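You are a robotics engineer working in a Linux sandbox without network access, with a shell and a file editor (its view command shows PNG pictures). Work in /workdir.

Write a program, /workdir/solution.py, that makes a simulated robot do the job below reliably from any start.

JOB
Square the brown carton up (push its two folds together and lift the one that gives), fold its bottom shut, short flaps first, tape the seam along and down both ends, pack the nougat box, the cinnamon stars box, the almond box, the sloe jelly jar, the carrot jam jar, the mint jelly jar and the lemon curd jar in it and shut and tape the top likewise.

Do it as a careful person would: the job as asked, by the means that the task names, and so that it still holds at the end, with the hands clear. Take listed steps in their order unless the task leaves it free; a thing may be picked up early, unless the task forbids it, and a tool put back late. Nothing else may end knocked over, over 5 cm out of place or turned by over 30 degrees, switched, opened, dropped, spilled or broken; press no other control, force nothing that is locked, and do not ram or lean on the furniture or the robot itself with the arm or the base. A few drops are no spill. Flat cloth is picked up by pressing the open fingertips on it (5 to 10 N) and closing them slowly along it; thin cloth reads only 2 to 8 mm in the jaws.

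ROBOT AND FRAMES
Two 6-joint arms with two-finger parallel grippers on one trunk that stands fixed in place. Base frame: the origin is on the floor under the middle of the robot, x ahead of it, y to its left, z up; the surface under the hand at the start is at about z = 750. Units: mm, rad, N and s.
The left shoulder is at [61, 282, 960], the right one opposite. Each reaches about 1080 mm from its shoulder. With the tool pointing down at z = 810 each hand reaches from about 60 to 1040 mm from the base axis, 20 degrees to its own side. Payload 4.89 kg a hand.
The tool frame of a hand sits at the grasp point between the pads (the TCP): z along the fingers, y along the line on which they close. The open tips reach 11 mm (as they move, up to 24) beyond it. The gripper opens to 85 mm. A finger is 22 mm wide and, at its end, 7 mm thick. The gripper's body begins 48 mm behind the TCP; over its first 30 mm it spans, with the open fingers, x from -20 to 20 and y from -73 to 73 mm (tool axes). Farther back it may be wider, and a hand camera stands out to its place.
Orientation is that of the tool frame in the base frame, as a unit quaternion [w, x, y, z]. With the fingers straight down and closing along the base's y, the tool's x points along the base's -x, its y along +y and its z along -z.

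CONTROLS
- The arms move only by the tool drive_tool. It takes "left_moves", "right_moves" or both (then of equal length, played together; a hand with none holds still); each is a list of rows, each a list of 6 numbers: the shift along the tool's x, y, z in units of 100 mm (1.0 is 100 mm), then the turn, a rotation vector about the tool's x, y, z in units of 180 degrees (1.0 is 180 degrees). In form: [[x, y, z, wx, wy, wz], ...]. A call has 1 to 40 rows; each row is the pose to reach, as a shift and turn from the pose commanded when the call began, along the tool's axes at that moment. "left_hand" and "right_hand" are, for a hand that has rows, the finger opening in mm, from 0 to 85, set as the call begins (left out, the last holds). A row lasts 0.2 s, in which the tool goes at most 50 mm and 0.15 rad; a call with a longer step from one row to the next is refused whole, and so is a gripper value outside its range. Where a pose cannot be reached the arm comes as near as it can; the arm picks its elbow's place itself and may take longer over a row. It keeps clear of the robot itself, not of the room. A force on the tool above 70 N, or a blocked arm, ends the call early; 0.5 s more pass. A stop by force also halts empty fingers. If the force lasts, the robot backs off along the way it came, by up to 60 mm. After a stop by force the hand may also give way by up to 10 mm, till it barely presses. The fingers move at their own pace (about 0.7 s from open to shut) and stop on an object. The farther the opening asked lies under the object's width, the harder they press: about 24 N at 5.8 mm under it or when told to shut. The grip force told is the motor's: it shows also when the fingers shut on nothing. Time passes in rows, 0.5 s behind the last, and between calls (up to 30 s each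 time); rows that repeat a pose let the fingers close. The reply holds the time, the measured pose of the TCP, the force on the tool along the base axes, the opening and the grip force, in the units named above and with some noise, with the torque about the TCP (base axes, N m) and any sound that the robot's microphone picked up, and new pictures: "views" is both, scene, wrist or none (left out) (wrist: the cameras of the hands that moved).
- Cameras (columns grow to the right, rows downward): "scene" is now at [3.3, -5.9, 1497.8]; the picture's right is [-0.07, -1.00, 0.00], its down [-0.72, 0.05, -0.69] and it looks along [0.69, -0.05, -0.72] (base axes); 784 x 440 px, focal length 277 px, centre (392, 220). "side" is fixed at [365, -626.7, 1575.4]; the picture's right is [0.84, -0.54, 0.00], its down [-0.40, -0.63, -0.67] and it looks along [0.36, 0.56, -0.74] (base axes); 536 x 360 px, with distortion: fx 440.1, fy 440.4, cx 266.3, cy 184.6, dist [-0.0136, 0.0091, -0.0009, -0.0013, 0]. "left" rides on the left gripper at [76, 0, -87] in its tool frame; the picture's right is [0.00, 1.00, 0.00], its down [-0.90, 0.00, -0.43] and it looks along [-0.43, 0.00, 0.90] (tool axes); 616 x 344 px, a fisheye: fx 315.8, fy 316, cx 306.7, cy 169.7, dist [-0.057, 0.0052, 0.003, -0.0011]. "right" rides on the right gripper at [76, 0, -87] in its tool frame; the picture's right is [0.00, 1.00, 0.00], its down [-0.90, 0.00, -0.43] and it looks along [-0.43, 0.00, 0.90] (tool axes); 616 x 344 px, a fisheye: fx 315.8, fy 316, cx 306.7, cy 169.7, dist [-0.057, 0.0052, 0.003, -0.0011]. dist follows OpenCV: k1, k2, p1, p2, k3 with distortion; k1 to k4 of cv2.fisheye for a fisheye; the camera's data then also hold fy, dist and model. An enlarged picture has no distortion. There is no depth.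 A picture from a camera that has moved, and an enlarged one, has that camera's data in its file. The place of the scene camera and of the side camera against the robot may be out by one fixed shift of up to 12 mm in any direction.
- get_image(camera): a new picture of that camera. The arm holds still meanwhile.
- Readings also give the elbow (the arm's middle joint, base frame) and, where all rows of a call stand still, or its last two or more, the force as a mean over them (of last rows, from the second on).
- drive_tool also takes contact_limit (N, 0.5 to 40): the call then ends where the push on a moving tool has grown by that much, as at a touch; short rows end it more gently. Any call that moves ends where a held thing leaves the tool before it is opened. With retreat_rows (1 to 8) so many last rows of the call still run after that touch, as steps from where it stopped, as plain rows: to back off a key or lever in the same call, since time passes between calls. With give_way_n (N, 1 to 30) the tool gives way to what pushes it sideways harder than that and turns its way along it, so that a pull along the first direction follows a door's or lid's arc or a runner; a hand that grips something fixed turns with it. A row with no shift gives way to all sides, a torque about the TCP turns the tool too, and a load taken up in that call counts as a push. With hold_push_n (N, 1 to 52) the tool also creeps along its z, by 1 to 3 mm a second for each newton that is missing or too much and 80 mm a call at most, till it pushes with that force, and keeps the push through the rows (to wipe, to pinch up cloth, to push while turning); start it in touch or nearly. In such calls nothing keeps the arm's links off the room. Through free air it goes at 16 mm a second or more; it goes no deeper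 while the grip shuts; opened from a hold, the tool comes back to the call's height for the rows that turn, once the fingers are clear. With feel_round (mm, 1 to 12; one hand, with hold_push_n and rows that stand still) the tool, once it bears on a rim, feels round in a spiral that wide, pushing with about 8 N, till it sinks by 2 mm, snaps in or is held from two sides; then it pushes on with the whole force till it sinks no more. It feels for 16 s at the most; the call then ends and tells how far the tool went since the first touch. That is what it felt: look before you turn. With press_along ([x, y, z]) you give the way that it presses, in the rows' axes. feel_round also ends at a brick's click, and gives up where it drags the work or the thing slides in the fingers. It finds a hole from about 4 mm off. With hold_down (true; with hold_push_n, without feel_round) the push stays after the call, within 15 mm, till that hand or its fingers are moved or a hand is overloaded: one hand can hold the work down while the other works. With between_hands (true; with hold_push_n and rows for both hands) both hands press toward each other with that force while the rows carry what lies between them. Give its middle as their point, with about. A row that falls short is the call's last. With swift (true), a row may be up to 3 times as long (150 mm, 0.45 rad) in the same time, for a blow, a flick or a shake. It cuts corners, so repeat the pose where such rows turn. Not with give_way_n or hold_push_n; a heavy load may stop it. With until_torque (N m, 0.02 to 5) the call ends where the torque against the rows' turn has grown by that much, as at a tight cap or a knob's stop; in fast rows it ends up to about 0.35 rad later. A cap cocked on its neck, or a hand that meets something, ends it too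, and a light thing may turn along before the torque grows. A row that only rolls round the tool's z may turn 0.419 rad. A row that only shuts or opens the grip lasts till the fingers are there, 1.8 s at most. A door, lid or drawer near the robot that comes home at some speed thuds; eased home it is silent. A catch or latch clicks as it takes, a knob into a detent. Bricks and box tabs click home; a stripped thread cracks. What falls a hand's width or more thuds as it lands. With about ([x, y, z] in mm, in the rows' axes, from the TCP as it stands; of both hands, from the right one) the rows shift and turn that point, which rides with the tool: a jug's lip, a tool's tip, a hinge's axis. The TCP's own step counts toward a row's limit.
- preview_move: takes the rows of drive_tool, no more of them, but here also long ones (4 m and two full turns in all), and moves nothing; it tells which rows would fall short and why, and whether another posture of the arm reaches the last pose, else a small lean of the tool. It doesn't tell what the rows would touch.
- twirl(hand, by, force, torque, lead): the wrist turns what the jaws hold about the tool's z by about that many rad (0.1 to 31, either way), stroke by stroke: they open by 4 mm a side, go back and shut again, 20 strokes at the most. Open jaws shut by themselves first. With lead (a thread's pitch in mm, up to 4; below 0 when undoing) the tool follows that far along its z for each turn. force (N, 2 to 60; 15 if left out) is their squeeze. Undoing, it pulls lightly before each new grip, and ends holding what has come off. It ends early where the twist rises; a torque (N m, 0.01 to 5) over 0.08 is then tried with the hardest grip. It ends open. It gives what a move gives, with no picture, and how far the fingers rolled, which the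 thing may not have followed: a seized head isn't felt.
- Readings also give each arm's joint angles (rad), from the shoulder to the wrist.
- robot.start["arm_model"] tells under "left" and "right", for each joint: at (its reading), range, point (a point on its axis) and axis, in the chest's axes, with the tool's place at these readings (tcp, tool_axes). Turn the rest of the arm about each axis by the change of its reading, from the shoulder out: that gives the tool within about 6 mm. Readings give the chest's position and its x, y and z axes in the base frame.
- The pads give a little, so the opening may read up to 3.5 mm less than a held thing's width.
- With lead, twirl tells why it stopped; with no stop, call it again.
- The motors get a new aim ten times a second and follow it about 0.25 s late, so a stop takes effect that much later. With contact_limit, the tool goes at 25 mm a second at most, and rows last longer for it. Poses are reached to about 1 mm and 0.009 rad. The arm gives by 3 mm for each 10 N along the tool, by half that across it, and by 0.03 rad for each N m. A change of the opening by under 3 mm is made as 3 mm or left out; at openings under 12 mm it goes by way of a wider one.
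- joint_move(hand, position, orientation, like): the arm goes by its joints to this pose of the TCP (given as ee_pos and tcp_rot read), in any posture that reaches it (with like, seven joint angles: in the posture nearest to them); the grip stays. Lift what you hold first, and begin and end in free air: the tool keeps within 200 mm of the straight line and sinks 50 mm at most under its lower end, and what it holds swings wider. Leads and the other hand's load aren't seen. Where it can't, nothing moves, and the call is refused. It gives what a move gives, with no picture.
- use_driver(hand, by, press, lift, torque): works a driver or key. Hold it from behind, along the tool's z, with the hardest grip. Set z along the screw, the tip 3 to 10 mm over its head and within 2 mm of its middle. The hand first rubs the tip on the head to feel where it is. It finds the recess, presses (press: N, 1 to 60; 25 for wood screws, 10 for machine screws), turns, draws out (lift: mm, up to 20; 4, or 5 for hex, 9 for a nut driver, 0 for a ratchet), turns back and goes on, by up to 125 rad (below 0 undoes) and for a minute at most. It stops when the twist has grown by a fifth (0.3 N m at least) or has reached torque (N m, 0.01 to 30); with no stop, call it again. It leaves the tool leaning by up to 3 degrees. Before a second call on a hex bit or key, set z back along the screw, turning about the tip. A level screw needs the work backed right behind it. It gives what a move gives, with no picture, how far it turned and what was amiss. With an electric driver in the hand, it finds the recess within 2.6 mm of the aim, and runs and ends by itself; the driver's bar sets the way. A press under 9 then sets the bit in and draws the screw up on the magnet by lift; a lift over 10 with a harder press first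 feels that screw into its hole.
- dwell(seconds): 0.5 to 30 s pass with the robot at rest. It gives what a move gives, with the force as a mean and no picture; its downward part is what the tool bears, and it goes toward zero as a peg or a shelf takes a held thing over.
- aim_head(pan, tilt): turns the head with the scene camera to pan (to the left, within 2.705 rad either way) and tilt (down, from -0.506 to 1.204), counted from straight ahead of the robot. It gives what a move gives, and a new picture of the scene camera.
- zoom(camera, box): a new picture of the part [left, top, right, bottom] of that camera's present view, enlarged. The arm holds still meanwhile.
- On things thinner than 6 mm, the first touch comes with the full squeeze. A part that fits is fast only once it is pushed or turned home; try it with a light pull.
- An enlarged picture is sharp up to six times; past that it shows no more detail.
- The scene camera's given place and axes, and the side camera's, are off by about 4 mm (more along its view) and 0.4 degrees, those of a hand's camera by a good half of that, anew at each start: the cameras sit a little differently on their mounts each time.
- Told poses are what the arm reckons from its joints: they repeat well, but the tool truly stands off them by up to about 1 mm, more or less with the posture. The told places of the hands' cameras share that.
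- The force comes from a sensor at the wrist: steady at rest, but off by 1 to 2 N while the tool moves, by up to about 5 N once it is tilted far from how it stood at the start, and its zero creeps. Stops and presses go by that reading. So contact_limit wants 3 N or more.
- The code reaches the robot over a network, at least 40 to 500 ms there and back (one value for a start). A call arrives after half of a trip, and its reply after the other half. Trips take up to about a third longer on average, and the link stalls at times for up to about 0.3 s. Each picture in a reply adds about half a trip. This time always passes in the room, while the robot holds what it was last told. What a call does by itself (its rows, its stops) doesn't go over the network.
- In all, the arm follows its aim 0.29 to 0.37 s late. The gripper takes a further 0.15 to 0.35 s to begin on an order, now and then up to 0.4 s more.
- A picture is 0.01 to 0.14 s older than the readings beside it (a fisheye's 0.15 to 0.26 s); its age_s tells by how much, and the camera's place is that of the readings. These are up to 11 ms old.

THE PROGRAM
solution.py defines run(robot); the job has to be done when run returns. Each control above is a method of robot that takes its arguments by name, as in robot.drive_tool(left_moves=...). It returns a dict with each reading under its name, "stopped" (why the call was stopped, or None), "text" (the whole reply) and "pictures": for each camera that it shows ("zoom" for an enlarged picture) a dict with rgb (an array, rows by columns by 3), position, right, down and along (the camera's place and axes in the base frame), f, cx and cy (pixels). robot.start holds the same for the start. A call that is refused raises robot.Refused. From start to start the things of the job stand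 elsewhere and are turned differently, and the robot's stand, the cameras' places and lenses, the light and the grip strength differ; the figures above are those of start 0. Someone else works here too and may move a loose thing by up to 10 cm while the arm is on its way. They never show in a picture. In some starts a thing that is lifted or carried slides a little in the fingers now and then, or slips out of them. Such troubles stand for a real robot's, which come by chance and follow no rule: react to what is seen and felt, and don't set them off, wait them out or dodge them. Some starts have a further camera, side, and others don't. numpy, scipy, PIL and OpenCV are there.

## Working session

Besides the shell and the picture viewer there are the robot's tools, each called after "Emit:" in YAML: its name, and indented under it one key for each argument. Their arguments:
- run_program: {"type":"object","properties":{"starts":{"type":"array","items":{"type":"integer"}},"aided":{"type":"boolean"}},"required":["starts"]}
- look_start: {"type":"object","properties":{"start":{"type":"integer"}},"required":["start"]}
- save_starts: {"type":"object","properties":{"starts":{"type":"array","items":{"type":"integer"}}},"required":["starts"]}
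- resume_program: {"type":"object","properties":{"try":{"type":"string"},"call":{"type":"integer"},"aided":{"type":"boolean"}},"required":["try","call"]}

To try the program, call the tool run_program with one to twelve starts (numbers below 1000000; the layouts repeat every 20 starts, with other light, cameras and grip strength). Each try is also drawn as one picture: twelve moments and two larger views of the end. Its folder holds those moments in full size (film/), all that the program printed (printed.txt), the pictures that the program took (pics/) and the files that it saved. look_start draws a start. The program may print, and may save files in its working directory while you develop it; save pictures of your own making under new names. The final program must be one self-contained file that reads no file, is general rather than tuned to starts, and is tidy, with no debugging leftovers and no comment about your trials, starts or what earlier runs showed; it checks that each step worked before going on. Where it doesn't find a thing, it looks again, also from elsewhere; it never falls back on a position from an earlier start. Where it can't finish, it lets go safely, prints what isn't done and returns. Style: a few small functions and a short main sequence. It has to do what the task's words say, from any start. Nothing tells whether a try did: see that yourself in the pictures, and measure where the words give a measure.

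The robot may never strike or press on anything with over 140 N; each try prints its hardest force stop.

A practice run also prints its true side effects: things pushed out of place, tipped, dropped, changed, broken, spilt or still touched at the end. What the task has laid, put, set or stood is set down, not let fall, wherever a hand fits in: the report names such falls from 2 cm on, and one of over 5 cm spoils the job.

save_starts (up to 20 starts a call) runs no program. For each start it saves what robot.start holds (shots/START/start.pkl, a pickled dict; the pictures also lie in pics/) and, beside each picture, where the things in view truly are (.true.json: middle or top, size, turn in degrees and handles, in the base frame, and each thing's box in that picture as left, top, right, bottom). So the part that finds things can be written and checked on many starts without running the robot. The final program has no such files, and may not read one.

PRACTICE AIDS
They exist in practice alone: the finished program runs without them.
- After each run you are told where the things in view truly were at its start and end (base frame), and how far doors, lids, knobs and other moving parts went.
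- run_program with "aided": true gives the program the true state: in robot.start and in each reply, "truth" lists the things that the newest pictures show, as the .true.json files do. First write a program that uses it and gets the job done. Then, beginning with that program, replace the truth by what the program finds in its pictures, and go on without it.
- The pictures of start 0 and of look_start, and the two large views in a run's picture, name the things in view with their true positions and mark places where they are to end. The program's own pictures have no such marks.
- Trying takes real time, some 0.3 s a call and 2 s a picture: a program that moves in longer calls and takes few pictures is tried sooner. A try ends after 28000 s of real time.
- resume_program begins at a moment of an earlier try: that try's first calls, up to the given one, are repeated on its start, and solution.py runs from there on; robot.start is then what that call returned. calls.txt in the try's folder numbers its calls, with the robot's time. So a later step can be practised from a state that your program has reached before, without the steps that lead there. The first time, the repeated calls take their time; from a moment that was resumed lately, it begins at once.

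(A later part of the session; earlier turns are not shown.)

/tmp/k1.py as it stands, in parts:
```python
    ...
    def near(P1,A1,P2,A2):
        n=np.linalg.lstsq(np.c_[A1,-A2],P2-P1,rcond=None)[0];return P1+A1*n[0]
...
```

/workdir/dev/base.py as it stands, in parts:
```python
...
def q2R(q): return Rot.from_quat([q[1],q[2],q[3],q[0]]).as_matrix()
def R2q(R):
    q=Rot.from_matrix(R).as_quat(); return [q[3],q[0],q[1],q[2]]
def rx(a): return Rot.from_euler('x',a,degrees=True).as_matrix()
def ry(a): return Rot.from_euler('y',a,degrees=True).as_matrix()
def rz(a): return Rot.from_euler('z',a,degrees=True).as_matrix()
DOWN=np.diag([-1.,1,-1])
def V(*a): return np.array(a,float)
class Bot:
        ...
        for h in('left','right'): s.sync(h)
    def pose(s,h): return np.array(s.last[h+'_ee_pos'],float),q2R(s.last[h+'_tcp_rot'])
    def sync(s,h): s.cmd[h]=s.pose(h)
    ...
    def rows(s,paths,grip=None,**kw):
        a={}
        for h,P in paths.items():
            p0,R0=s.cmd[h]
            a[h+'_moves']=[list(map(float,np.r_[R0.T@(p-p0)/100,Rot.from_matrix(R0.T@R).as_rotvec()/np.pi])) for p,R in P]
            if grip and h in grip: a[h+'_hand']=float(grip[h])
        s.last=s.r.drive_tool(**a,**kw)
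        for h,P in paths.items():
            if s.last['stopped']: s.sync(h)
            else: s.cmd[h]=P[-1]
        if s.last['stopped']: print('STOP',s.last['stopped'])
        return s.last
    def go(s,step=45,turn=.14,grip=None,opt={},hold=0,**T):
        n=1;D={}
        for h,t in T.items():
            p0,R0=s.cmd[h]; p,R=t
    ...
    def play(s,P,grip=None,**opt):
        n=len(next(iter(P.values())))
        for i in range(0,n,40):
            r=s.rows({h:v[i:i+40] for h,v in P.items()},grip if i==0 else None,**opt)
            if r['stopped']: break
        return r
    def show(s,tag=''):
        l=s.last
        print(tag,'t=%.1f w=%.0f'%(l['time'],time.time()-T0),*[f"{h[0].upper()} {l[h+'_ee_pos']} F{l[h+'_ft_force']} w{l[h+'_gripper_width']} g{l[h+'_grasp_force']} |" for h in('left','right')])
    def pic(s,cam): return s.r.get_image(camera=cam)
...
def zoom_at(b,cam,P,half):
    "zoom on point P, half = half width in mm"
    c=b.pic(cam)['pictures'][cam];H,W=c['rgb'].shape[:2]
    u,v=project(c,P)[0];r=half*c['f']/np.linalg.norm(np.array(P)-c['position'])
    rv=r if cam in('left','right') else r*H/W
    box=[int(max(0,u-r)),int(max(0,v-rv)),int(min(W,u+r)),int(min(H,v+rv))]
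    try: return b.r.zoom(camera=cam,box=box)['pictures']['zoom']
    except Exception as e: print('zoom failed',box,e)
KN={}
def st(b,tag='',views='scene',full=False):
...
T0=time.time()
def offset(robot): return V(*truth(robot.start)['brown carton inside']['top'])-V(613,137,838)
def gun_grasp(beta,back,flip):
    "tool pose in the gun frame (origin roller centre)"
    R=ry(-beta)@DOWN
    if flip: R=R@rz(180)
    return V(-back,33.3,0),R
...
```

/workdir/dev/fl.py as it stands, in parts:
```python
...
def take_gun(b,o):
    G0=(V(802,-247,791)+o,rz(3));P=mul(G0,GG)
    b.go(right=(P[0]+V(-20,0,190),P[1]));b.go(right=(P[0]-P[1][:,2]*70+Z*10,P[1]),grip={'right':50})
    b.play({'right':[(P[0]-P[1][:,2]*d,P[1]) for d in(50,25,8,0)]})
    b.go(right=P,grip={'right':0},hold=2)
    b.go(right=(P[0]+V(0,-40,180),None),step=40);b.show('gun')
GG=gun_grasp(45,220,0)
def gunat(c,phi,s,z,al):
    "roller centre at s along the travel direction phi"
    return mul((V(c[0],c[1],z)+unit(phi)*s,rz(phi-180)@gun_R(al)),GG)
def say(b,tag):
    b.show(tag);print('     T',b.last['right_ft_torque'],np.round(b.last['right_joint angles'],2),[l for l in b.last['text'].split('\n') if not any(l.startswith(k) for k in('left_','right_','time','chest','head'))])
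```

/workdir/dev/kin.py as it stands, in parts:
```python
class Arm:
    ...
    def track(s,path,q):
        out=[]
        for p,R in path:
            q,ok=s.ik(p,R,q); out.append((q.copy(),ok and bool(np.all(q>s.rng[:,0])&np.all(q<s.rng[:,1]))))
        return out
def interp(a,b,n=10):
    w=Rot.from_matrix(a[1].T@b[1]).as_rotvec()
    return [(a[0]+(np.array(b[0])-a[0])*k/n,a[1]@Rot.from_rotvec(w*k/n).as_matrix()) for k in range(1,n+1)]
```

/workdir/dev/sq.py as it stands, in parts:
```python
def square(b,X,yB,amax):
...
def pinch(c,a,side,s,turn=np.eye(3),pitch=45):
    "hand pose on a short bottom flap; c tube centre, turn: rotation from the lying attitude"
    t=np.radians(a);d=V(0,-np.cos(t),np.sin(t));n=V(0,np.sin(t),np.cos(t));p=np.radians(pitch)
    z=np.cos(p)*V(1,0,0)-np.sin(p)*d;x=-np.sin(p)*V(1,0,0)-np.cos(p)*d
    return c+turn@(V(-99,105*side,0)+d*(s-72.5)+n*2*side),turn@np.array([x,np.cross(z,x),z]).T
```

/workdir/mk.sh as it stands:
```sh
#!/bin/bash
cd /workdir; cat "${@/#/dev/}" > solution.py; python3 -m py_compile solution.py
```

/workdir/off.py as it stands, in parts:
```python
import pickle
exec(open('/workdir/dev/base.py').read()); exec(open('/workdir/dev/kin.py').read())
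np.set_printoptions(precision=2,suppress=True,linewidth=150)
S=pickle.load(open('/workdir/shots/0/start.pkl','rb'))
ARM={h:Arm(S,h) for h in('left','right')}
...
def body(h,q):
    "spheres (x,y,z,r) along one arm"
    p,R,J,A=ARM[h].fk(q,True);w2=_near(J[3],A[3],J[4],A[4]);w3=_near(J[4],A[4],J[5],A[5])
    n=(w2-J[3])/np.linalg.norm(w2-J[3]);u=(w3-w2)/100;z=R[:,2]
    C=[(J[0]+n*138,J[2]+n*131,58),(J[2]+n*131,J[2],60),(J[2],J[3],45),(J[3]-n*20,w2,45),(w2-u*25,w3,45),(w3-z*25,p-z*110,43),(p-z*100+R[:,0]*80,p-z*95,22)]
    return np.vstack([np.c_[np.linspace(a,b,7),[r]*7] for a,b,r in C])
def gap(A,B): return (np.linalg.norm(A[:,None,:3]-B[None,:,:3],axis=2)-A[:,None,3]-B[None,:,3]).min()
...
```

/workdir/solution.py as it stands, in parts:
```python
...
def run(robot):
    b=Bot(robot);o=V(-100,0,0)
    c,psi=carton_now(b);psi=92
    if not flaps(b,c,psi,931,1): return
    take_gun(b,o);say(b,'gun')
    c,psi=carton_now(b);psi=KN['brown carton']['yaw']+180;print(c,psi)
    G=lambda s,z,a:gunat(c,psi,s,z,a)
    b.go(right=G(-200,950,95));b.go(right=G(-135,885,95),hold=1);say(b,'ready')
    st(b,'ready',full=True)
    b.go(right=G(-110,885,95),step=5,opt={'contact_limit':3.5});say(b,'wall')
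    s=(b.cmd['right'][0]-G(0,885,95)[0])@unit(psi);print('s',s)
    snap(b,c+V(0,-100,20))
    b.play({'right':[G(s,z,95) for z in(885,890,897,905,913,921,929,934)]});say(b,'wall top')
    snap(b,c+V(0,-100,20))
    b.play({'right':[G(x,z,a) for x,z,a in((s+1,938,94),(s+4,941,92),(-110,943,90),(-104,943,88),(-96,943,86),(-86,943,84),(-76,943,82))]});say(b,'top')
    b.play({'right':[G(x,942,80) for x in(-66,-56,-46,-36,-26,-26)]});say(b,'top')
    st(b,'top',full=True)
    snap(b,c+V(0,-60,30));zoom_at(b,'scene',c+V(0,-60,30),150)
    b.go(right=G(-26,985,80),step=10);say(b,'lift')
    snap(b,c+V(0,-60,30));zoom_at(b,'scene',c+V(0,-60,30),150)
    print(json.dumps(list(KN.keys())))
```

```bash
cd /workdir && python3 -c "import mujoco" 2>&1; python3 - <<'E'
s=open('/workdir/dev/base.py').read()
s=s.replace("""            if s.last['stopped']: s.sync(h)
            else: s.cmd[h]=P[-1]
        if s.last['stopped']: print('STOP',s.last['stopped'])""","""            s.cmd[h]=P[-1]
        if s.last['stopped']:
            print('STOP',s.last['stopped'])
            if 'contact_limit' in kw and 'limit at' not in s.last['stopped']:
                for h in paths: s.sync(h)
            else: s.sync('left');s.sync('right');st(s,'stopped',full=True);s.r.get_image(camera='side');raise SystemExit""")
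open('/workdir/dev/base.py','w').write(s)
E
cat >> off.py <<'E'
def hand(p,R,w):
    e=13*(w/85)**2;y=w/2
    P=[(x,s*(y+5),z-e,7) for s in(1,-1) for x in(-5,5) for z in(17,5,-7)]+[(0,s*(y+12-e/3),-28-e/2,17) for s in(1,-1)]+[(0,s*(45+w/7),-58,18) for s in(1,-1)]+[(0,s*28,-50,18) for s in(1,-1)]+[(0,0,-75,27),(0,0,-112,38),(-36,0,-100,22),(80,0,-97,24),(50,0,-115,14)]
    P=np.array(P,float);return np.c_[p+P[:,:3]@R.T,P[:,3]]
def boxgap(S,c,half,yaw):
    d=np.abs((S[:,:3]-c)@rz(yaw))-half
    return (np.linalg.norm(np.maximum(d,0),axis=1)+np.minimum(d.max(1),0)-S[:,3]).min()
E
cat > fake.py <<'E'
"kinematic dry run of solution.py: checks row limits, reach and clearances, no physics"
import sys,pickle,json,runpy
exec(open('/workdir/off.py').read())
class Refused(Exception): pass
class Fake:
    Refused=Refused
    def __init__(s,n):
        s.start=pickle.load(open(f'/workdir/shots/{n}/start.pkl','rb'));T={}
        for c in('scene','left','right','side'):
            for t in json.load(open(f'/workdir/shots/{n}/pics/000_{c}.true.json'))['things']: T[t['name']]=t
        s.T=T;s.o=o=V(*T['brown carton inside']['top'])-V(613,137,838)
        s.start['truth']=list(T.values());s.arm=ARM
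        s.q={h:Arm(s.start,h).at.copy() for h in s.arm};s.P={h:(np.array(s.start[h+'_ee_pos']),q2R(s.start[h+'_tcp_rot'])) for h in s.arm}
        s.t=0;s.n=0;s.w={h:85 for h in s.arm};s.hook=None;s.verbose=False
        s.obs={k:(V(*t['centre']),V(*t['size'])/2*(V(.9,.9,1) if 'jar' in k else 1),t['yaw']) for k,t in T.items() if 'jar' in k or 'box' in k}
        s.obs.update(board=(V(665,20,756)+o,V(180,420,6),0),leaflet=(V(955,20,880)+o,V(60,210,135),0),leaffoot=(V(955,20,790)+o,V(97,210,40),0),table=(V(855,20,735)+o,V(400,900,15),0),trunk=(V(50,0,770),V(110,520,30),0),mast=(V(-10,0,1200),V(25,25,400),0),roll=(V(695,-191,791)+o,V(50,50,29),0))
    def reply(s):
        r=dict(s.start);r['time']=s.t;s.n+=1
        for h in s.arm:
            r[h+'_ee_pos']=s.P[h][0].round(1).tolist();r[h+'_tcp_rot']=R2q(s.P[h][1]);r[h+'_gripper_width']=s.w[h]
            q=s.q[h];r[h+'_joint angles']=[q[0],q[1],0,*q[2:]]
        if s.hook: s.hook(s,r)
        return r
    def drive_tool(s,**k):
        P0=dict(s.P);n=len(k.get('left_moves') or k['right_moves']);assert n<=40;bad={};near={};T=0
        lim=3 if k.get('swift') else 1
        for i in range(n):
            dt=.2
            for h in s.arm:
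                if h+'_moves' not in k: continue
                assert len(k[h+'_moves'])==n
                m=np.array(k[h+'_moves'][i]);p=P0[h][0]+P0[h][1]@m[:3]*100;R=P0[h][1]@Rot.from_rotvec(m[3:]*np.pi).as_matrix()
                w=Rot.from_matrix(s.P[h][1].T@R).as_rotvec();d=np.linalg.norm(p-s.P[h][0])
                if 'contact_limit' in k: dt=max(dt,d/25)
                if d>50*lim or (np.linalg.norm(w)>.15*lim and not(np.hypot(*w[:2])<1e-3 and abs(w[2])<.419)): print('  !! ROW TOO LONG call',s.n+1,h,i,d,np.linalg.norm(w))
                s.P[h]=(p,R);q0=s.q[h];(q,ok),=s.arm[h].track([(p,R)],q0);s.q[h]=q
                if not ok or abs(np.sin(q[4]))<.25 or q[2]<.45 or q[2]>2.8 or abs(q[5])>2.93 or np.abs(q-q0).max()>.6: bad[h]=(i,bool(ok),q)
                w1=k.get(h+'_hand',s.w[h]);s.w[h]+=np.clip(w1-s.w[h],-25,25)*(i>0)
            T+=dt
            L={h:np.vstack([body(h,s.q[h])[:-7],hand(*s.P[h],s.w[h])]) for h in s.arm}
            G={'arms':gap(L['left'],L['right'])-4}
            for h in L:
                for nm,ob in s.obs.items(): G[h[0]+'-'+nm]=boxgap(L[h][7:],*ob)+(6 if nm=='board' else 0)
            for nm,g in G.items():
                if g<8 and g<near.get(nm,(99,))[0]: near[nm]=(round(g),i)
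        for h in s.arm: s.w[h]=k.get(h+'_hand',s.w[h])
        if bad: print('  !! REACH call',s.n+1,bad)
        if near: print('  !! near call',s.n+1,near)
        s.t+=T+.8;return s.reply()
    def __getattr__(s,name):
        def f(**k): s.t+=k.get('seconds',.5);return s.reply()
        return f
if __name__=='__main__':
    F=Fake(int(sys.argv[1]))
    if len(sys.argv)>2: exec(sys.argv[2])
    runpy.run_path('/workdir/solution.py',{'FAKE':F})['run'](F);print('time',F.t,'calls',F.n)
E
cat > dev/up.py <<'E'
def tipd(w): return 24-13*(w/85)**2
def stand_up(b,o,a,c,spot,over=150):
    H={'left':1,'right':-1};S={'left':80,'right':60}
    b.go(left=(b.cmd['left'][0]+V(-20,50,50),None),right=(b.cmd['right'][0]+V(-20,-20,80),None))
    P={h:pinch(c,a,H[h],S[h]) for h in H}
    b.go(left=(V(P['left'][0][0]-70,b.cmd['left'][0][1],930),rz(-45)@ry(-30)@DOWN),right=(V(P['right'][0][0]-70,P['right'][0][1],970),ry(-30)@rz(45)@DOWN),grip={'left':60,'right':60})
    b.go(**{h:(P[h][0]-P[h][1][:,2]*60,P[h][1]) for h in H})
    b.go(**P,step=20)
    b.go(**P,grip={'left':0,'right':0},hold=2);b.show('pinched')
    cu=V(min(spot[0],575+o[0]),spot[1],883)
    path=[(c+(cu+Z*28-c)*min(1,k/8),a+(90-a)*k/14,ry(90*max(0,k-2)/12)) for k in range(1,15)]
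    A=list(np.linspace(90,over,7)[1:]);A=A+[over]+A[::-1][1:]+[90]
    path+=[(cu+Z*28,x,rz((90-x)/2)@ry(90)) for x in A]
    b.play({h:[pinch(p,x,H[h],S[h],T) for p,x,T in path] for h in H})
    st(b,'up',full=True)
    b.play({h:[pinch(cu+Z*z,90,H[h],S[h],ry(90)) for z in(23,18,14,10,6,2,-2)] for h in H},contact_limit=4)
    st(b,'down',full=True)
    g=b.cmd['right'];l=b.cmd['left']
    b.go(left=l,grip={'left':50},hold=1)
    b.go(left=(l[0]+V(-30,40,90),None))
    n=12
    L=interp2(b.cmd['left'],(V(spot[0]+40,spot[1]+130,1090),rx(-8)@rz(-90)@DOWN),n+3)
    Rr=[]
    for k in list(range(1,n+1))+[n]*3:
        T=rz(-90*k/n);Rr.append((cu+(V(*spot[:2],883)-cu)*min(1,2*k/n)+T@(g[0]-cu),T@g[1]))
    b.play({'left':L,'right':Rr},grip={'left':85})
    st(b,'yawed',full=True)
    b.go(right=b.cmd['right'],grip={'right':50},hold=1)
    b.go(right=(b.cmd['right'][0]+V(0,-20,70),None))
def interp2(a,b,n):
    w=Rot.from_matrix(a[1].T@b[1]).as_rotvec()
    return [(a[0]+(np.array(b[0])-a[0])*k/n,a[1]@Rot.from_rotvec(w*k/n).as_matrix()) for k in range(1,n+1)]
E
cat > dev/fl2.py <<'E'
def flaps(b,c,psi,zl,name='bottom'):
    "zl: height of the long flaps' hinges"
    F=rz(psi);o=V(c[0],c[1],zl)
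    def at(u,v,w,R,tip=24): R=F@R;return o+F@V(u,v,w)-tip*R[:,2],R
    def arc(th,r,off=2):
        t=np.radians(th);return r*np.sin(t)-off*np.cos(t),r*np.cos(t)+off*np.sin(t)
    RA=rx(-8)@rz(-90)@DOWN;RB=ry(-35)@DOWN
    def A(th,r=58,ex=0):
        a,w=arc(th,r,2+ex);return at(107-a-42.5,33,w-4+1.5,RA,11)
    def B(th,r=48,ex=0):
        a,w=arc(th,r,2+ex+11*abs(np.cos(np.radians(th+35))));return at(-107+a,-5,w-4,RB)
    b.go(left=A(0,105,22),right=B(0,105,20),grip={'left':85,'right':0})
    T=(0,15,30,45,58,70,82,92,99,99)
    b.play({'left':[A(0,80,22),A(0,58,22),A(0,58,8)]+[A(t,np.interp(t,[45,90],[58,64])) for t in T],'right':[B(0,75,20),B(0,50,20),B(0,48,8)]+[B(min(98,t*1.12)) for t in T]})
    st(b,'shorts',full=True)
    RB2=rx(45)@rz(90)@DOWN
    B2=lambda v,w,u=0:at(u,v,w,RB2)
    b.go(right=at(-95,-5,100,RB),step=40)
    b.go(right=B2(-105,100))
    b.play({'right':[B2(*p) for p in((-98,85),(-85,79),(-73,76),(-63,72),(-53,66))]+[B2(*p,k*5) for k,p in enumerate(((-44,58),(-37,47),(-32,34),(-29,21),(-28,12),(-28,7),(-28,7)))]});st(b,'long 1',full=True)
    RA2=ry(-30)@DOWN
    def A2(th,r=52,ex=0,du=20,dv=0,dz=0):
        a,w=arc(th,r);return at(-du,74.5-a+22+ex-dv,w+5.5+dz,RA2,22)
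    b.go(left=at(0,40,100,RA,11),step=40)
    b.go(left=A2(0,100,25),grip={'left':30})
    b.play({'left':[A2(0,70,25),A2(0,52,15)]+[A2(t,du=10+t/3) for t in(0,15,30,45,60,72,82,86)]+[A2(86,du=38+k*4,dv=k*44.5/4,dz=z) for k,z in zip((1,2,3,4,4,4,4),(2,3,3,2,-3,-8,-8))]})
    st(b,'long 2',full=True)
    b.go(right=(b.cmd['right'][0]+F@V(0,-80,70),None))
E
cat > dev/e3.py <<'E'
def snap(b,P,half=130):
    zoom_at(b,'side',P,half)
def where(b,guess):
    if 'FAKE' in globals(): return V(*guess[:2],883),0
    st(b,'state',full=True)
    f,k=[V(*KN[n]['centre']) for n in('brown carton','brown carton back wall')]
    a=np.radians(KN['brown carton']['yaw']);psi=(KN['brown carton']['yaw']+90)%180-90
    w=KN['brown carton left wall']['now'];print('where',(f+k)/2,psi,w)
    return (f+k)/2,psi
def run(robot):
    b=Bot(robot);o=offset(robot);o[2]=0
    square(b,635+o[0],-113+o[1],92)
    a=36 if 'FAKE' in globals() else KN['brown carton left wall']['now'];ins=V(613,79,0)+o if 'FAKE' in globals() else KN['brown carton inside']['top']
    c=V(ins[0]+42,ins[1]-72.5*np.cos(np.radians(a)),766+72.5*np.sin(np.radians(a)))
    spot=V(max(612+o[0],530),55+o[1])
    stand_up(b,o,a,c,spot)
    c,psi=where(b,spot)
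    flaps(b,c,psi,931)
    take_gun(b,o);say(b,'gun')
    c,psi=where(b,spot)
    if 'FAKE' not in globals() and min(KN['brown carton %s bottom flap'%k]['now'] for k in('front','back'))<80: return
    G=lambda u,z,a:gunat(c,psi+180,-u,z,a)
    b.go(right=(G(150,1000,70)[0]+V(0,-60,0),G(0,0,70)[1]));b.go(right=G(140,930,90))
    tape(b,c,psi,G,o[1]>-20)
def tape(b,c,psi,G,wall):
    F=rz(psi);zt=933+12.3
    if wall:
        b.go(right=G(135,883,90),hold=1);say(b,'ready');st(b,'ready',full=True)
        b.play({'right':[G(u,883,90) for u in(128,122,118,115,115)]});say(b,'wall')
        b.play({'right':[G(115,z,90) for z in(890,898,906,914,922,930)]+[G(u,z,90) for u,z in((114,937),(112,941),(107,943),(100,943))]});say(b,'edge')
        b.play({'right':[G(u,943,90-(100-u)/6) for u in(90,78,66,54,42,30,30)]});say(b,'top')
    else:
        b.go(right=G(100,960,65),hold=1);say(b,'ready');st(b,'ready',full=True)
        b.play({'right':[G(100,z,65) for z in(952,946,942,939,939)]});say(b,'down')
        b.play({'right':[G(u,939,65) for u in(94,86,78,68,58,48,40,40)]});say(b,'top')
    st(b,'top',full=True);snap(b,c+V(50,0,30))
    RL=F@rx(-40)@rz(-90)@DOWN;L=lambda z:(c+F@V(40,45,0)+Z*(933-c[2]+z+7)-24*RL[:,2],RL)
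    b.go(left=(b.cmd['left'][0]+V(-30,50,50),None));st(b,'let go',full=True)
    b.go(left=(L(30)[0]+V(-30,30,0),RL),grip={'left':0})
    b.play({'left':[L(z) for z in(15,5,0,-3,-3)]});st(b,'held',full=True)
    a0=78 if wall else 65;u0=30 if wall else 40
    dz=lambda a:np.interp(a,[35,60,90],[7,5,2.2])
    b.play({'right':[G(u,zt-dz(a),a) for u,a in zip(np.linspace(u0-10,-100,11),np.linspace(a0-4,35,11))]});say(b,'near edge');snap(b,c+V(0,0,30),170)
    b.play({'right':[G(u,z,35) for u,z in((-108,938),(-114,936),(-117.5,931),(-118,924),(-118,914),(-118,904),(-118,894),(-118,884),(-118,884))]});say(b,'tail');st(b,'tail',full=True)
    b.play({'right':[G(-118-max(0,a-48)*.3,884,a) for a in(41,47,53,59,65,65)]});say(b,'tilt')
    b.go(right=G(-160,890,60),step=10);say(b,'away');st(b,'away',full=True)
    snap(b,c+V(0,0,30),170)
    b.go(right=(G(-100,1000,50)[0]+V(0,-200,0),G(0,0,50)[1]),left=(b.cmd['left'][0]+V(0,150,100),None));say(b,'off');st(b,'off',full=True)
    snap(b,c+V(0,0,30),170);zoom_at(b,'scene',c+V(0,0,30),220)
    print(json.dumps(list(KN.keys())))
E
./mk.sh base.py sq.py fl.py fl2.py up.py e3.py; for n in 3 4; do python3 fake.py $n | grep  '!!\|^time\| t='|cut -c1-170| sed 's/ w=.*//' ; done
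```

```text
  !! near call 2 {'r-roll': (-4, 5), 'r-board': (8, 10)}
pressed t=6.2
  !! near call 3 {'r-roll': (8, 10)}
92 t=12.0
rel t=14.9
  !! REACH call 9 {'right': (11, False, array([0.19, 1.05, 2.64, 4.78, 1.13, 0.88]))}
  !! near call 9 {'r-trunk': (-15, 11)}
  !! near call 10 {'r-trunk': (-3, 0), 'r-board': (2, 2), 'r-table': (8, 2)}
  !! near call 11 {'r-board': (2, 0), 'r-table': (8, 0)}
pinched t=25.0
up t=31.2
down t=33.9
yawed t=40.8
shorts t=50.9
long 1 t=59.2
long 2 t=68.5
gun t=79.6
gun t=79.6
ready t=86.0
ready t=86.0
wall t=88.3
edge t=91.1
top t=93.3
top t=93.3
let go t=96.0
held t=101.5
near edge t=105.0
tail t=108.6
tail t=108.6
tilt t=111.1
away t=113.1
away t=113.1
off t=116.4
off t=116.4
time 118.9 calls 69
  !! near call 2 {'r-roll': (-4, 5)}
pressed t=6.2
  !! near call 3 {'r-roll': (8, 10)}
92 t=12.0
rel t=14.9
  !! near call 10 {'r-board': (2, 2), 'r-table': (8, 2)}
  !! near call 11 {'r-board': (2, 0), 'r-table': (8, 0)}
pinched t=25.0
up t=31.2
down t=33.9
yawed t=40.8
shorts t=50.9
long 1 t=59.2
long 2 t=68.5
gun t=79.6
gun t=79.6
ready t=86.4
ready t=86.4
down t=88.7
top t=91.1
top t=91.1
let go t=93.8
held t=99.3
near edge t=102.8
tail t=106.4
tail t=106.4
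tilt t=108.9
away t=110.9
away t=110.9
off t=114.2
off t=114.2
time 116.7 calls 68
```

Emit:
run_program:
  starts: [3,4]
  aided: true

```text
start 3: the program ran to its end; ended at 84 s after 40 calls; force stops 0; side effects: pc gun is still touched; picture: runs/016_start3/film.png
truly, at the start (base frame, mm): brown carton middle [555.0, 137.0, 764.0], turned -90.0 degrees; nougat box middle [554.0, -358.0, 792.0], turned 146.0 degrees; brown carton inside top [513.0, 137.0, 838.0], turned -90.0 degrees; cinnamon stars box middle [653.0, -330.0, 792.0], turned -90.0 degrees; almond box middle [715.0, -362.0, 792.0], turned 73.0 degrees; sloe jelly jar middle [574.0, 397.0, 794.0], turned 143.0 degrees; carrot jam jar middle [469.0, 359.0, 794.0], turned 117.0 degrees; mint jelly jar middle [706.0, 366.0, 794.0], turned 158.0 degrees; lemon curd jar middle [692.0, 292.0, 794.0], turned -84.0 degrees; red tape gun middle [558.0, -204.0, 791.0], turned 3.0 degrees; brown carton back wall middle [555.0, -8.0, 773.0], turned to 178.0 degrees (shut 90.0, open 0.0); brown carton back bottom flap middle [470.0, -7.0, 773.0], turned to 0.0 degrees (shut 90.0, open 0.0); brown carton back top flap middle [640.0, -8.0, 773.0], turned to 0.0 degrees (shut 90.0, open 0.0); brown carton left top flap middle [636.0, 170.0, 770.0], turned to 0.0 degrees (shut 90.0, open 0.0); parcel work board middle [565.0, 20.0, 756.0], turned -90.0 degrees; brown carton left wall middle [555.0, 170.0, 770.0], turned to 2.0 degrees (shut 90.0, open 0.0)
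truly, at the end (base frame, mm): brown carton middle [500.0, 68.0, 883.0], turned -108.0 degrees; nougat box middle [554.0, -358.0, 792.0], turned 146.0 degrees; brown carton inside top [570.0, 45.0, 926.0], turned -108.0 degrees; cinnamon stars box middle [653.0, -330.0, 792.0], turned -90.0 degrees; almond box middle [715.0, -362.0, 792.0], turned 73.0 degrees; sloe jelly jar middle [574.0, 397.0, 794.0], turned 143.0 degrees; carrot jam jar middle [469.0, 359.0, 794.0], turned 117.0 degrees; mint jelly jar middle [706.0, 366.0, 794.0], turned 158.0 degrees; lemon curd jar middle [692.0, 292.0, 794.0], turned -84.0 degrees; brown carton front bottom flap middle [500.0, 68.0, 969.0], turned to 1.4 degrees (shut 90.0, open 0.0); red tape gun middle [557.0, -240.0, 969.0], turned 4.0 degrees; brown carton right bottom flap middle [548.0, -22.0, 930.0], turned to 86.9 degrees (shut 90.0, open 0.0); brown carton left bottom flap middle [592.0, 111.0, 930.0], turned to 86.1 degrees (shut 90.0, open 0.0); brown carton back bottom flap middle [615.0, 29.0, 957.0], turned to 46.8 degrees (shut 90.0, open 0.0); brown carton front top flap middle [499.0, 68.0, 798.0], turned to -0.3 degrees (shut 90.0, open 0.0); brown carton right wall middle [537.0, -57.0, 883.0], turned to 89.5 degrees (shut 90.0, open 0.0)
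truly, parts that move: brown carton back wall turns from 90 (shut) to 0 (open) degrees: 178 at the start, 86.4 to 178 on the way, 90.5 at the end; brown carton back bottom flap turns from 90 (shut) to 0 (open) degrees: 0 at the start, -1.5 to 88.6 on the way, 46.8 at the end; brown carton back top flap turns from 90 (shut) to 0 (open) degrees: 0 at the start, 0 to 0 on the way, 0 at the end; brown carton left top flap turns from 90 (shut) to 0 (open) degrees: 0 at the start, 0 to 0 on the way, 0 at the end; brown carton left wall turns from 90 (shut) to 0 (open) degrees: 2 at the start, 2 to 93.6 on the way, 89.5 at the end; brown carton left bottom flap turns from 90 (shut) to 0 (open) degrees: 0 at the start, -0.7 to 97.6 on the way, 86.1 at the end; brown carton front bottom flap turns from 90 (shut) to 0 (open) degrees: -0 at the start, -1.5 to 2.1 on the way, 1.4 at the end; brown carton right bottom flap turns from 90 (shut) to 0 (open) degrees: -0 at the start, -0 to 95.1 on the way, 86.9 at the end
w3.6 g28.4 |
      carton[516, 185, 884] y-151 t90 carton inside[552, 120, 926] y-151 t rbf=2[427, 61, 966] Kbf=-1[523, 36, 969] rw=63[425, 61, 884] fbf=-1[516, 186, 969] lbf=1[613, 161, 965] Kw=117[522, 37, 884] rtf=1[425, 61, 803]
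state t=45.4 w=381 L [570.8, 183.9, 1090.4] F[0.1, -0.5, 0.5] w85.2 g0.0 | R [429.5, 50.2, 1071.7] F[0.4, -1.6, 0.2] w49.5 g0.1 |
      carton[515, 185, 883] y-151 t90 carton inside[551, 120, 926] y-151 t rbf=1[426, 61, 965] lbf=1[612, 162, 965] fbf=-1[515, 186, 969] Kbf=-1[523, 37, 969] rw=63[425, 61, 883] Kw=117[522, 37, 883] lw=63[613, 162, 883]
where [518.5 111.  883. ] 29.0 63.2
shorts t=53.4 w=434 L [502.9, 138.3, 933.9] F[0.3, 2.0, 5.1] w86.4 g1.3 | R [456.8, 74.2, 952.2] F[1.7, -3.3, 4.5] w0.0 g23.0 |
      carton[478, 175, 883] y-148 t90 carton inside[517, 112, 926] y-148 t rbf=95[459, 78, 924] fbf=-1[478, 176, 969] rw=92[429, 58, 883] lbf=97[581, 149, 923] Kbf=-1[562, 51, 969] Kw=88[562, 52, 883] lw=92[611, 170, 883]
long 1 t=61.7 w=501 L [502.6, 137.9, 933.7] F[0.1, 1.0, 4.5] w86.1 g2.0 | R [564.1, 89.4, 959.3] F[-2.1, -2.8, 4.8] w0.0 g23.3 |
      carton[478, 175, 883] y-148 t90 carton inside[517, 112, 926] y-148 t Kbf=89[542, 84, 932] fbf=-1[478, 176, 969] lbf=98[580, 149, 923] rbf=95[459, 78, 924] Kw=88[561, 52, 883] lw=92[611, 170, 883] rw=92[429, 58, 883]
long 2 t=71.0 w=569 L [461.0, 76.7, 955.4] F[-1.7, 2.2, -0.7] w30.3 g0.0 | R [565.0, 89.5, 957.6] F[0.6, -1.8, 1.3] w0.0 g26.8 |
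      carton[494, 76, 883] y-107 t90 carton inside[565, 55, 926] y-107 t fbf=2[496, 76, 969] lbf=88[586, 121, 929] Kbf=69[603, 42, 945] lw=90[597, 157, 883] rbf=88[545, -12, 929] Kw=90[637, 32, 883] rw=90[534, -48, 883]
gun t=83.7 w=641 L [461.6, 76.7, 955.1] F[-1.6, 1.9, -0.6] w30.3 g0.0 | R [481.4, -263.2, 968.0] F[0.9, -2.0, -2.6] w23.7 g31.8 |
gun t=83.7 w=641 L [461.6, 76.7, 955.1] F[-1.6, 1.9, -0.6] w30.3 g0.0 | R [481.4, -263.2, 968.0] F[0.9, -2.0, -2.6] w23.7 g31.8 |
     T [0.09, 0.73, 0.14] [ 0.04 -0.12  0.    2.61  3.26  1.55 -0.01] ["right joints allow a turn about the tool's z of: [2.967, -2.967]"]
state t=83.7 w=643 L [461.6, 76.7, 955.1] F[-1.6, 1.9, -0.6] w30.3 g0.0 | R [481.4, -263.2, 968.0] F[0.9, -2.0, -2.6] w23.7 g31.8 |
      carton[500, 68, 883] y-108 t90 carton inside[570, 45, 926] y-108 t fbf=1[500, 68, 969] red tape gun[557, -240, 968] y4.0 t1 h[[465.0, -264.0, 970.0]] rbf=87[548, -22, 930] lbf=86[592, 111, 930] Kbf=47[615, 29, 957] ftf=-0[499, 68, 798] rw=90[537, -57, 883]
where [568.5  50.  883. ] 72.0 89.7

start 4: the program ran to its end; ended at 96 s after 40 calls; force stops 0; side effects: pc gun is still touched; pc carton front bottom is still touched; picture: runs/016_start4/film.png
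truly, at the start (base frame, mm): nougat box middle [575.0, -384.0, 792.0], turned 121.0 degrees; brown carton inside top [563.0, 87.0, 838.0], turned -90.0 degrees; cinnamon stars box middle [703.0, -401.0, 792.0], turned -118.0 degrees; almond box middle [769.0, -380.0, 792.0], turned -90.0 degrees; sloe jelly jar middle [752.0, 327.0, 794.0], turned -151.0 degrees; carrot jam jar middle [567.0, 358.0, 794.0], turned 178.0 degrees; mint jelly jar middle [667.0, 311.0, 794.0], turned -127.0 degrees; lemon curd jar middle [763.0, 242.0, 794.0], turned -109.0 degrees; red tape gun middle [608.0, -254.0, 791.0], turned 3.0 degrees; brown carton back wall middle [605.0, -58.0, 773.0], turned to 178.0 degrees (shut 90.0, open 0.0); brown carton back top flap middle [690.0, -58.0, 773.0], turned to 0.0 degrees (shut 90.0, open 0.0); brown carton back bottom flap middle [520.0, -58.0, 773.0], turned to 0.0 degrees (shut 90.0, open 0.0); parcel work board middle [615.0, -30.0, 756.0], turned -90.0 degrees; carton leaflet middle [905.0, -30.0, 883.0], turned -90.0 degrees; brown carton left bottom flap middle [524.0, 120.0, 770.0], turned to 0.0 degrees (shut 90.0, open 0.0); brown carton left wall middle [605.0, 120.0, 770.0], turned to 2.0 degrees (shut 90.0, open 0.0)
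truly, at the end (base frame, mm): brown carton middle [510.0, 42.0, 883.0], turned -132.0 degrees; nougat box middle [575.0, -384.0, 792.0], turned 121.0 degrees; brown carton inside top [566.0, -8.0, 926.0], turned -132.0 degrees; cinnamon stars box middle [703.0, -401.0, 792.0], turned -118.0 degrees; almond box middle [769.0, -380.0, 792.0], turned -90.0 degrees; sloe jelly jar middle [752.0, 327.0, 794.0], turned -151.0 degrees; carrot jam jar middle [567.0, 358.0, 794.0], turned 178.0 degrees; mint jelly jar middle [667.0, 311.0, 794.0], turned -127.0 degrees; lemon curd jar middle [763.0, 242.0, 794.0], turned -109.0 degrees; brown carton front bottom flap middle [532.0, 22.0, 954.0], turned to 52.9 degrees (shut 90.0, open 0.0); brown carton right bottom flap middle [520.0, -57.0, 929.0], turned to 88.6 degrees (shut 90.0, open 0.0); red tape gun middle [609.0, -294.0, 970.0], turned 3.0 degrees; brown carton back bottom flap middle [603.0, -34.0, 954.0], turned to 52.3 degrees (shut 90.0, open 0.0); brown carton left bottom flap middle [615.0, 45.0, 929.0], turned to 88.6 degrees (shut 90.0, open 0.0); brown carton right wall middle [496.0, -85.0, 883.0], turned to 92.1 degrees (shut 90.0, open 0.0); brown carton front top flap middle [509.0, 43.0, 798.0], turned to -2.4 degrees (shut 90.0, open 0.0)
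truly, parts that move: brown carton back wall turns from 90 (shut) to 0 (open) degrees: 178 at the start, 86.8 to 178 on the way, 87.8 at the end; brown carton back top flap turns from 90 (shut) to 0 (open) degrees: 0 at the start, 0 to 0 on the way, 0 at the end; brown carton back bottom flap turns from 90 (shut) to 0 (open) degrees: 0 at the start, -1 to 90.1 on the way, 52.3 at the end; brown carton left bottom flap turns from 90 (shut) to 0 (open) degrees: 0 at the start, -1.8 to 98.4 on the way, 88.6 at the end; brown carton left wall turns from 90 (shut) to 0 (open) degrees: 2 at the start, 2 to 93.2 on the way, 92.3 at the end; brown carton left top flap turns from 90 (shut) to 0 (open) degrees: 0 at the start, 0 to 0 on the way, 0 at the end; brown carton front bottom flap turns from 90 (shut) to 0 (open) degrees: -0 at the start, -1.4 to 53.3 on the way, 52.9 at the end; brown carton front top flap turns from 90 (shut) to 0 (open) degrees: 0 at the start, -2.4 to 0 on the way, -2.4 at the end
-0.7, -0.3] w3.6 g28.4 |
      carton[553, 119, 884] y-158 t90 carton inside[581, 50, 926] y-158 t rbf=-0[455, 6, 966] Kbf=0[556, -29, 969] rw=68[455, 6, 884] fbf=-1[554, 120, 970] lbf=-1[655, 84, 965] Kw=112[556, -29, 884] rtf=-0[455, 6, 803]
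state t=51.4 w=433 L [602.2, 134.7, 1090.1] F[0.1, 0.1, -0.5] w85.2 g0.1 | R [455.1, -3.4, 1070.5] F[-0.5, -0.2, -0.4] w50.4 g0.0 |
      carton[552, 119, 883] y-158 t90 carton inside[580, 51, 926] y-158 t rbf=-0[455, 6, 965] fbf=-1[552, 120, 969] lbf=-1[654, 85, 965] Kbf=0[555, -29, 969] rw=68[455, 5, 883] Kw=112[555, -29, 883] lw=68[653, 85, 883]
where [553.5  45.  883. ] 22.0 68.4
shorts t=60.3 w=488 L [541.4, 76.7, 933.0] F[0.0, 1.2, 3.8] w85.6 g1.3 | R [488.2, 13.1, 950.9] F[0.0, 0.9, 3.0] w0.0 g22.9 |
      carton[522, 111, 883] y-154 t90 carton inside[554, 44, 926] y-154 t rbf=98[493, 16, 923] fbf=-1[521, 111, 969] rw=92[461, -2, 883] lbf=98[621, 75, 922] Kbf=-1[593, -21, 969] Kw=88[593, -20, 883] lw=92[653, 92, 883]
long 1 t=69.7 w=557 L [541.2, 76.6, 932.8] F[0.5, 0.3, 3.6] w85.2 g1.0 | R [596.4, 14.2, 957.7] F[-4.0, -2.5, 6.1] w0.0 g23.0 |
      carton[522, 111, 883] y-154 t90 carton inside[554, 44, 926] y-154 t Kbf=90[576, 13, 932] fbf=-1[521, 112, 969] lbf=98[621, 75, 922] rbf=98[493, 16, 923] Kw=88[593, -20, 883] lw=92[653, 92, 883] rw=92[461, -1, 883]
long 2 t=80.0 w=640 L [493.5, 19.4, 959.0] F[0.0, 2.5, 12.2] w33.2 g0.4 | R [597.5, 14.2, 957.6] F[-0.8, -2.2, 5.1] w0.0 g23.1 |
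      carton[509, 43, 883] y-132 t90 carton inside[564, -7, 926] y-132 t fbf=53[531, 23, 954] lbf=90[614, 46, 928] Kbf=90[596, -27, 931] rbf=90[518, -56, 928] Kw=88[624, -52, 883] lw=92[638, 75, 883] rw=92[495, -84, 883]
gun t=95.2 w=742 L [493.5, 19.4, 957.5] F[-0.6, 1.4, 9.7] w33.2 g0.8 | R [530.7, -315.8, 972.1] F[0.1, 1.5, -4.6] w22.0 g33.0 |
gun t=95.2 w=742 L [493.5, 19.4, 957.5] F[-0.6, 1.4, 9.7] w33.2 g0.8 | R [530.7, -315.8, 972.1] F[0.1, 1.5, -4.6] w22.0 g33.0 |
     T [-0.24, 0.43, -0.13] [-0.13 -0.06  0.    2.55  3.27  1.44 -0.13] ["right joints allow a turn about the tool's z of: [3.142, -2.793]"]
state t=95.2 w=746 L [493.5, 19.4, 957.5] F[-0.6, 1.4, 9.7] w33.2 g0.8 | R [530.7, -315.8, 972.1] F[0.1, 1.5, -4.6] w22.0 g33.0 |
      carton[510, 42, 883] y-132 t90 carton inside[566, -8, 926] y-132 t fbf=53[532, 22, 954] rbf=89[520, -57, 929] red tape gun[609, -294, 970] y3.0 t0 h[[517.0, -316.0, 971.0]] Kbf=52[603, -34, 954] lbf=89[615, 45, 929] rw=92[496, -85, 883] ftf=-2[509, 43, 798]
where [567.  -5. 883.] 48.0 92.3
```

```bash
cd /workdir; for s in 3 4; do cut -c1-330 runs/016_start$s/printed.txt | sed -n 6,13p; done; grep -n "" runs/016_start4/calls.txt | head -42 | cut -d: -f2 | tr '\n' ';'
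```

```text
pinched t=26.4 w=220 L [456.2, 119.4, 816.2] F[-3.1, 6.9, 1.3] w3.6 g28.3 | R [454.6, -77.3, 803.3] F[0.8, -5.8, 0.5] w3.6 g28.2 |
up t=32.6 w=285 L [482.3, 164.1, 1009.3] F[1.9, 6.3, -1.2] w3.6 g28.8 | R [459.5, -43.7, 1011.7] F[-2.0, -5.3, -2.4] w3.9 g28.4 |
      carton[397, 60, 898] y-91 t90 carton inside[471, 57, 940] y-91 t lbf=-1[473, 165, 983] rbf=6[470, -45, 975] lw=91[473, 167, 902] rw=91[470, -46, 894] fbf=-2[396, 57, 984] Kbf=-2[547, 58, 983] Kw=89[545, 61, 898]
STOP stopped in row 5 (right hand): the force on the tool changed by as much as was asked; the commanded pose now lies on the row's line, as far along as the tool got
down t=34.5 w=302 L [482.3, 164.5, 997.7] F[1.2, 3.2, -1.1] w3.6 g28.4 | R [460.2, -43.9, 1000.5] F[-0.7, -1.5, -0.8] w3.6 g28.2 |
      carton[398, 60, 887] y-91 t90 carton inside[472, 58, 929] y-91 t lbf=-1[473, 165, 972] rbf=5[471, -45, 964] lw=91[473, 168, 891] rw=91[471, -46, 883] fbf=-2[397, 57, 972] Kbf=-2[547, 59, 972] Kw=89[546, 62, 887]
yawed t=42.0 w=363 L [570.7, 183.6, 1090.3] F[-0.2, -0.1, 0.2] w85.2 g0.1 | R [429.3, 70.7, 1001.7] F[0.3, -1.5, 0.5] w3.6 g28.4 |
      carton[516, 185, 884] y-151 t90 carton inside[552, 120, 926] y-151 t rbf=2[427, 61, 966] Kbf=-1[523, 36, 969] rw=63[425, 61, 884] fbf=-1[516, 186, 969] lbf=1[613, 161, 965] Kw=117[522, 37, 884] rtf=1[425, 61, 803]
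pinched t=29.1 w=244 L [506.2, 69.4, 816.9] F[1.5, 0.8, 1.4] w3.6 g28.6 | R [505.7, -126.9, 801.7] F[-1.6, 1.0, 0.7] w3.6 g28.6 |
up t=35.6 w=310 L [532.4, 112.1, 1010.0] F[-1.4, 0.6, -1.3] w3.6 g28.2 | R [512.9, -101.9, 1009.9] F[-1.2, -2.1, -0.7] w3.6 g28.4 |
      carton[447, 7, 899] y-90 t91 carton inside[522, 6, 939] y-90 t lbf=-2[522, 112, 981] rbf=2[523, -101, 974] lw=90[520, 114, 900] rw=90[522, -100, 893] fbf=-1[448, 4, 984] Kbf=0[597, 4, 980] Kw=90[595, 7, 895]
STOP stopped in row 4 (right hand): the force on the tool changed by as much as was asked; the commanded pose now lies on the row's line, as far along as the tool got
down t=38.0 w=332 L [532.5, 112.6, 1001.2] F[-1.5, -1.1, -1.6] w3.6 g28.3 | R [513.1, -101.2, 1000.7] F[-0.8, -0.6, -0.2] w3.6 g28.3 |
      carton[448, 7, 889] y-90 t91 carton inside[523, 6, 930] y-90 t lbf=-2[523, 113, 973] rbf=2[524, -101, 966] lw=90[522, 114, 892] rw=90[523, -99, 884] fbf=-1[448, 4, 974] Kbf=0[597, 5, 972] Kw=90[596, 8, 887]
yawed t=47.1 w=409 L [602.4, 134.8, 1089.9] F[0.0, 0.0, -0.2] w85.2 g0.1 | R [455.3, 16.6, 1001.0] F[-0.6, -0.7, -0.3] w3.6 g28.4 |
      carton[553, 119, 884] y-158 t90 carton inside[581, 50, 926] y-158 t rbf=-0[455, 6, 966] Kbf=0[556, -29, 969] rw=68[455, 6, 884] fbf=-1[554, 120, 970] lbf=-1[655, 84, 965] Kw=112[556, -29, 884] rtf=-0[455, 6, 803]
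1 3.4 s drive_tool;2 6.7 s drive_tool;3 12.8 s drive_tool;4 13.3 s get_image;5 16.2 s drive_tool;6 16.6 s get_image;7 18.4 s drive_tool;8 21.2 s drive_tool;9 24.6 s drive_tool;10 26.4 s drive_tool;11 29.1 s drive_tool;12 35.6 s drive_tool;13 36.0 s get_image;14 38.0 s drive_tool;15 38.4 s get_image;16 41.3 s drive_tool;17 43.0 s drive_tool;18 47.1 s drive_tool;19 47.6 s get_image;20 49.9 s drive_tool;21 51.4 s drive_tool;22 51.9 s get_image;23 56.6 s drive_tool;24 60.3 s drive_tool;25 60.8 s get_image;26 62.7 s drive_tool;27 66.2 s drive_tool;28 69.7 s drive_tool;29 70.1 s get_image;30 72.0 s drive_tool;31 75.5 s drive_tool;32 80.0 s drive_tool;33 80.5 s get_image;34 82.3 s drive_tool;35 86.2 s drive_tool;36 88.0 s drive_tool;37 89.9 s drive_tool;38 92.2 s drive_tool;39 95.2 s drive_tool;40 95.6 s get_image;
```

```bash
cd /workdir && python3 - <<'E'
s=open('/workdir/dev/base.py').read()
s=s.replace("""                for h in paths: s.sync(h)
""","""                for h in paths: s.cmd[h]=(s.pose(h)[0],s.cmd[h][1])
""")
open('/workdir/dev/base.py','w').write(s)
s=open('/workdir/dev/fl2.py').read()
s=s.replace("def flaps(b,c,psi,zl,name='bottom'):","def flaps(b,c,psi,zl,skip=False):")
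i=s.index("    b.go(left=A(0,105,22)");j=s.index("    RA2=")
body=s[i:j]
s=s[:i]+"    if not skip:\n"+''.join('    '+l+'\n' for l in body.splitlines())+"""    b.go(right=(b.cmd['right'][0]-Z*4.5,None),hold=1);b.show('pressing')
"""+s[j:]
s=s.replace("b.go(left=A2(0,100,25),grip={'left':30})","b.go(left=A2(0,100,25),grip={'left':30});b.sync('left')")
open('/workdir/dev/fl2.py','w').write(s)
s=open('/workdir/dev/fl.py').read()
s=s.replace("grip={'right':50})\n    b.play({'right':[(P[0]","grip={'right':50});b.sync('right')\n    b.play({'right':[(P[0]")
s=s.replace("GG=gun_grasp(45,220,0)","GG=gun_grasp(45,220,0);GG=(GG[0]+V(0,0,2),GG[1])")
open('/workdir/dev/fl.py','w').write(s)
s=open('/workdir/dev/e3.py').read()
s=s[:s.index("def run(robot)")]+'''def run(robot):
    b=Bot(robot);o=V(-50,-50,0);spot=V(557,45)
    c,psi=where(b,spot)
    if 'FAKE' in globals(): psi=26
    flaps(b,c,psi,931,True)
    if 'FAKE' not in globals() and min(KN['brown carton %s bottom flap'%k]['now'] for k in('front','back'))<80: return
    take_gun(b,o);say(b,'gun')
    c,psi=where(b,spot)
    if 'FAKE' in globals(): psi=26
    G=lambda u,z,a:gunat(c,psi+180,-u,z,a)
    b.go(right=(G(150,1000,70)[0]+V(0,-60,0),G(0,0,70)[1]));b.go(right=G(140,930,90))
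    tape(b,c,psi,G,True)
'''+s[s.index("def tape("):]
open('/workdir/dev/e4.py','w').write(s)
E
./mk.sh base.py sq.py fl.py fl2.py up.py e4.py; for n in 4; do python3 fake.py $n "F.P['left']=(V(541,77,933),rz(22)@rx(-8)@rz(-90)@DOWN);F.P['right']=(V(596,14,958),rz(22)@rx(45)@rz(90)@DOWN);F.w['right']=0
for h in F.P: F.q[h]=chk(h,[F.P[h]],False)
F.start=F.reply()"| grep  '!!\|^time\| t='|cut -c1-170| sed 's/ w=.*//' ; done
```

```text
pressing t=1.2
long 2 t=10.0
gun t=21.7
gun t=21.7
  !! REACH call 14 {'right': (2, True, array([0.32, 0.93, 0.33, 1.13, 0.79, 1.39]))}
ready t=27.9
ready t=27.9
wall t=30.2
edge t=33.0
top t=35.2
top t=35.2
let go t=37.9
held t=43.4
near edge t=46.9
tail t=50.5
tail t=50.5
tilt t=53.0
away t=55.0
away t=55.0
off t=58.3
off t=58.3
time 60.800000000000004 calls 43
```

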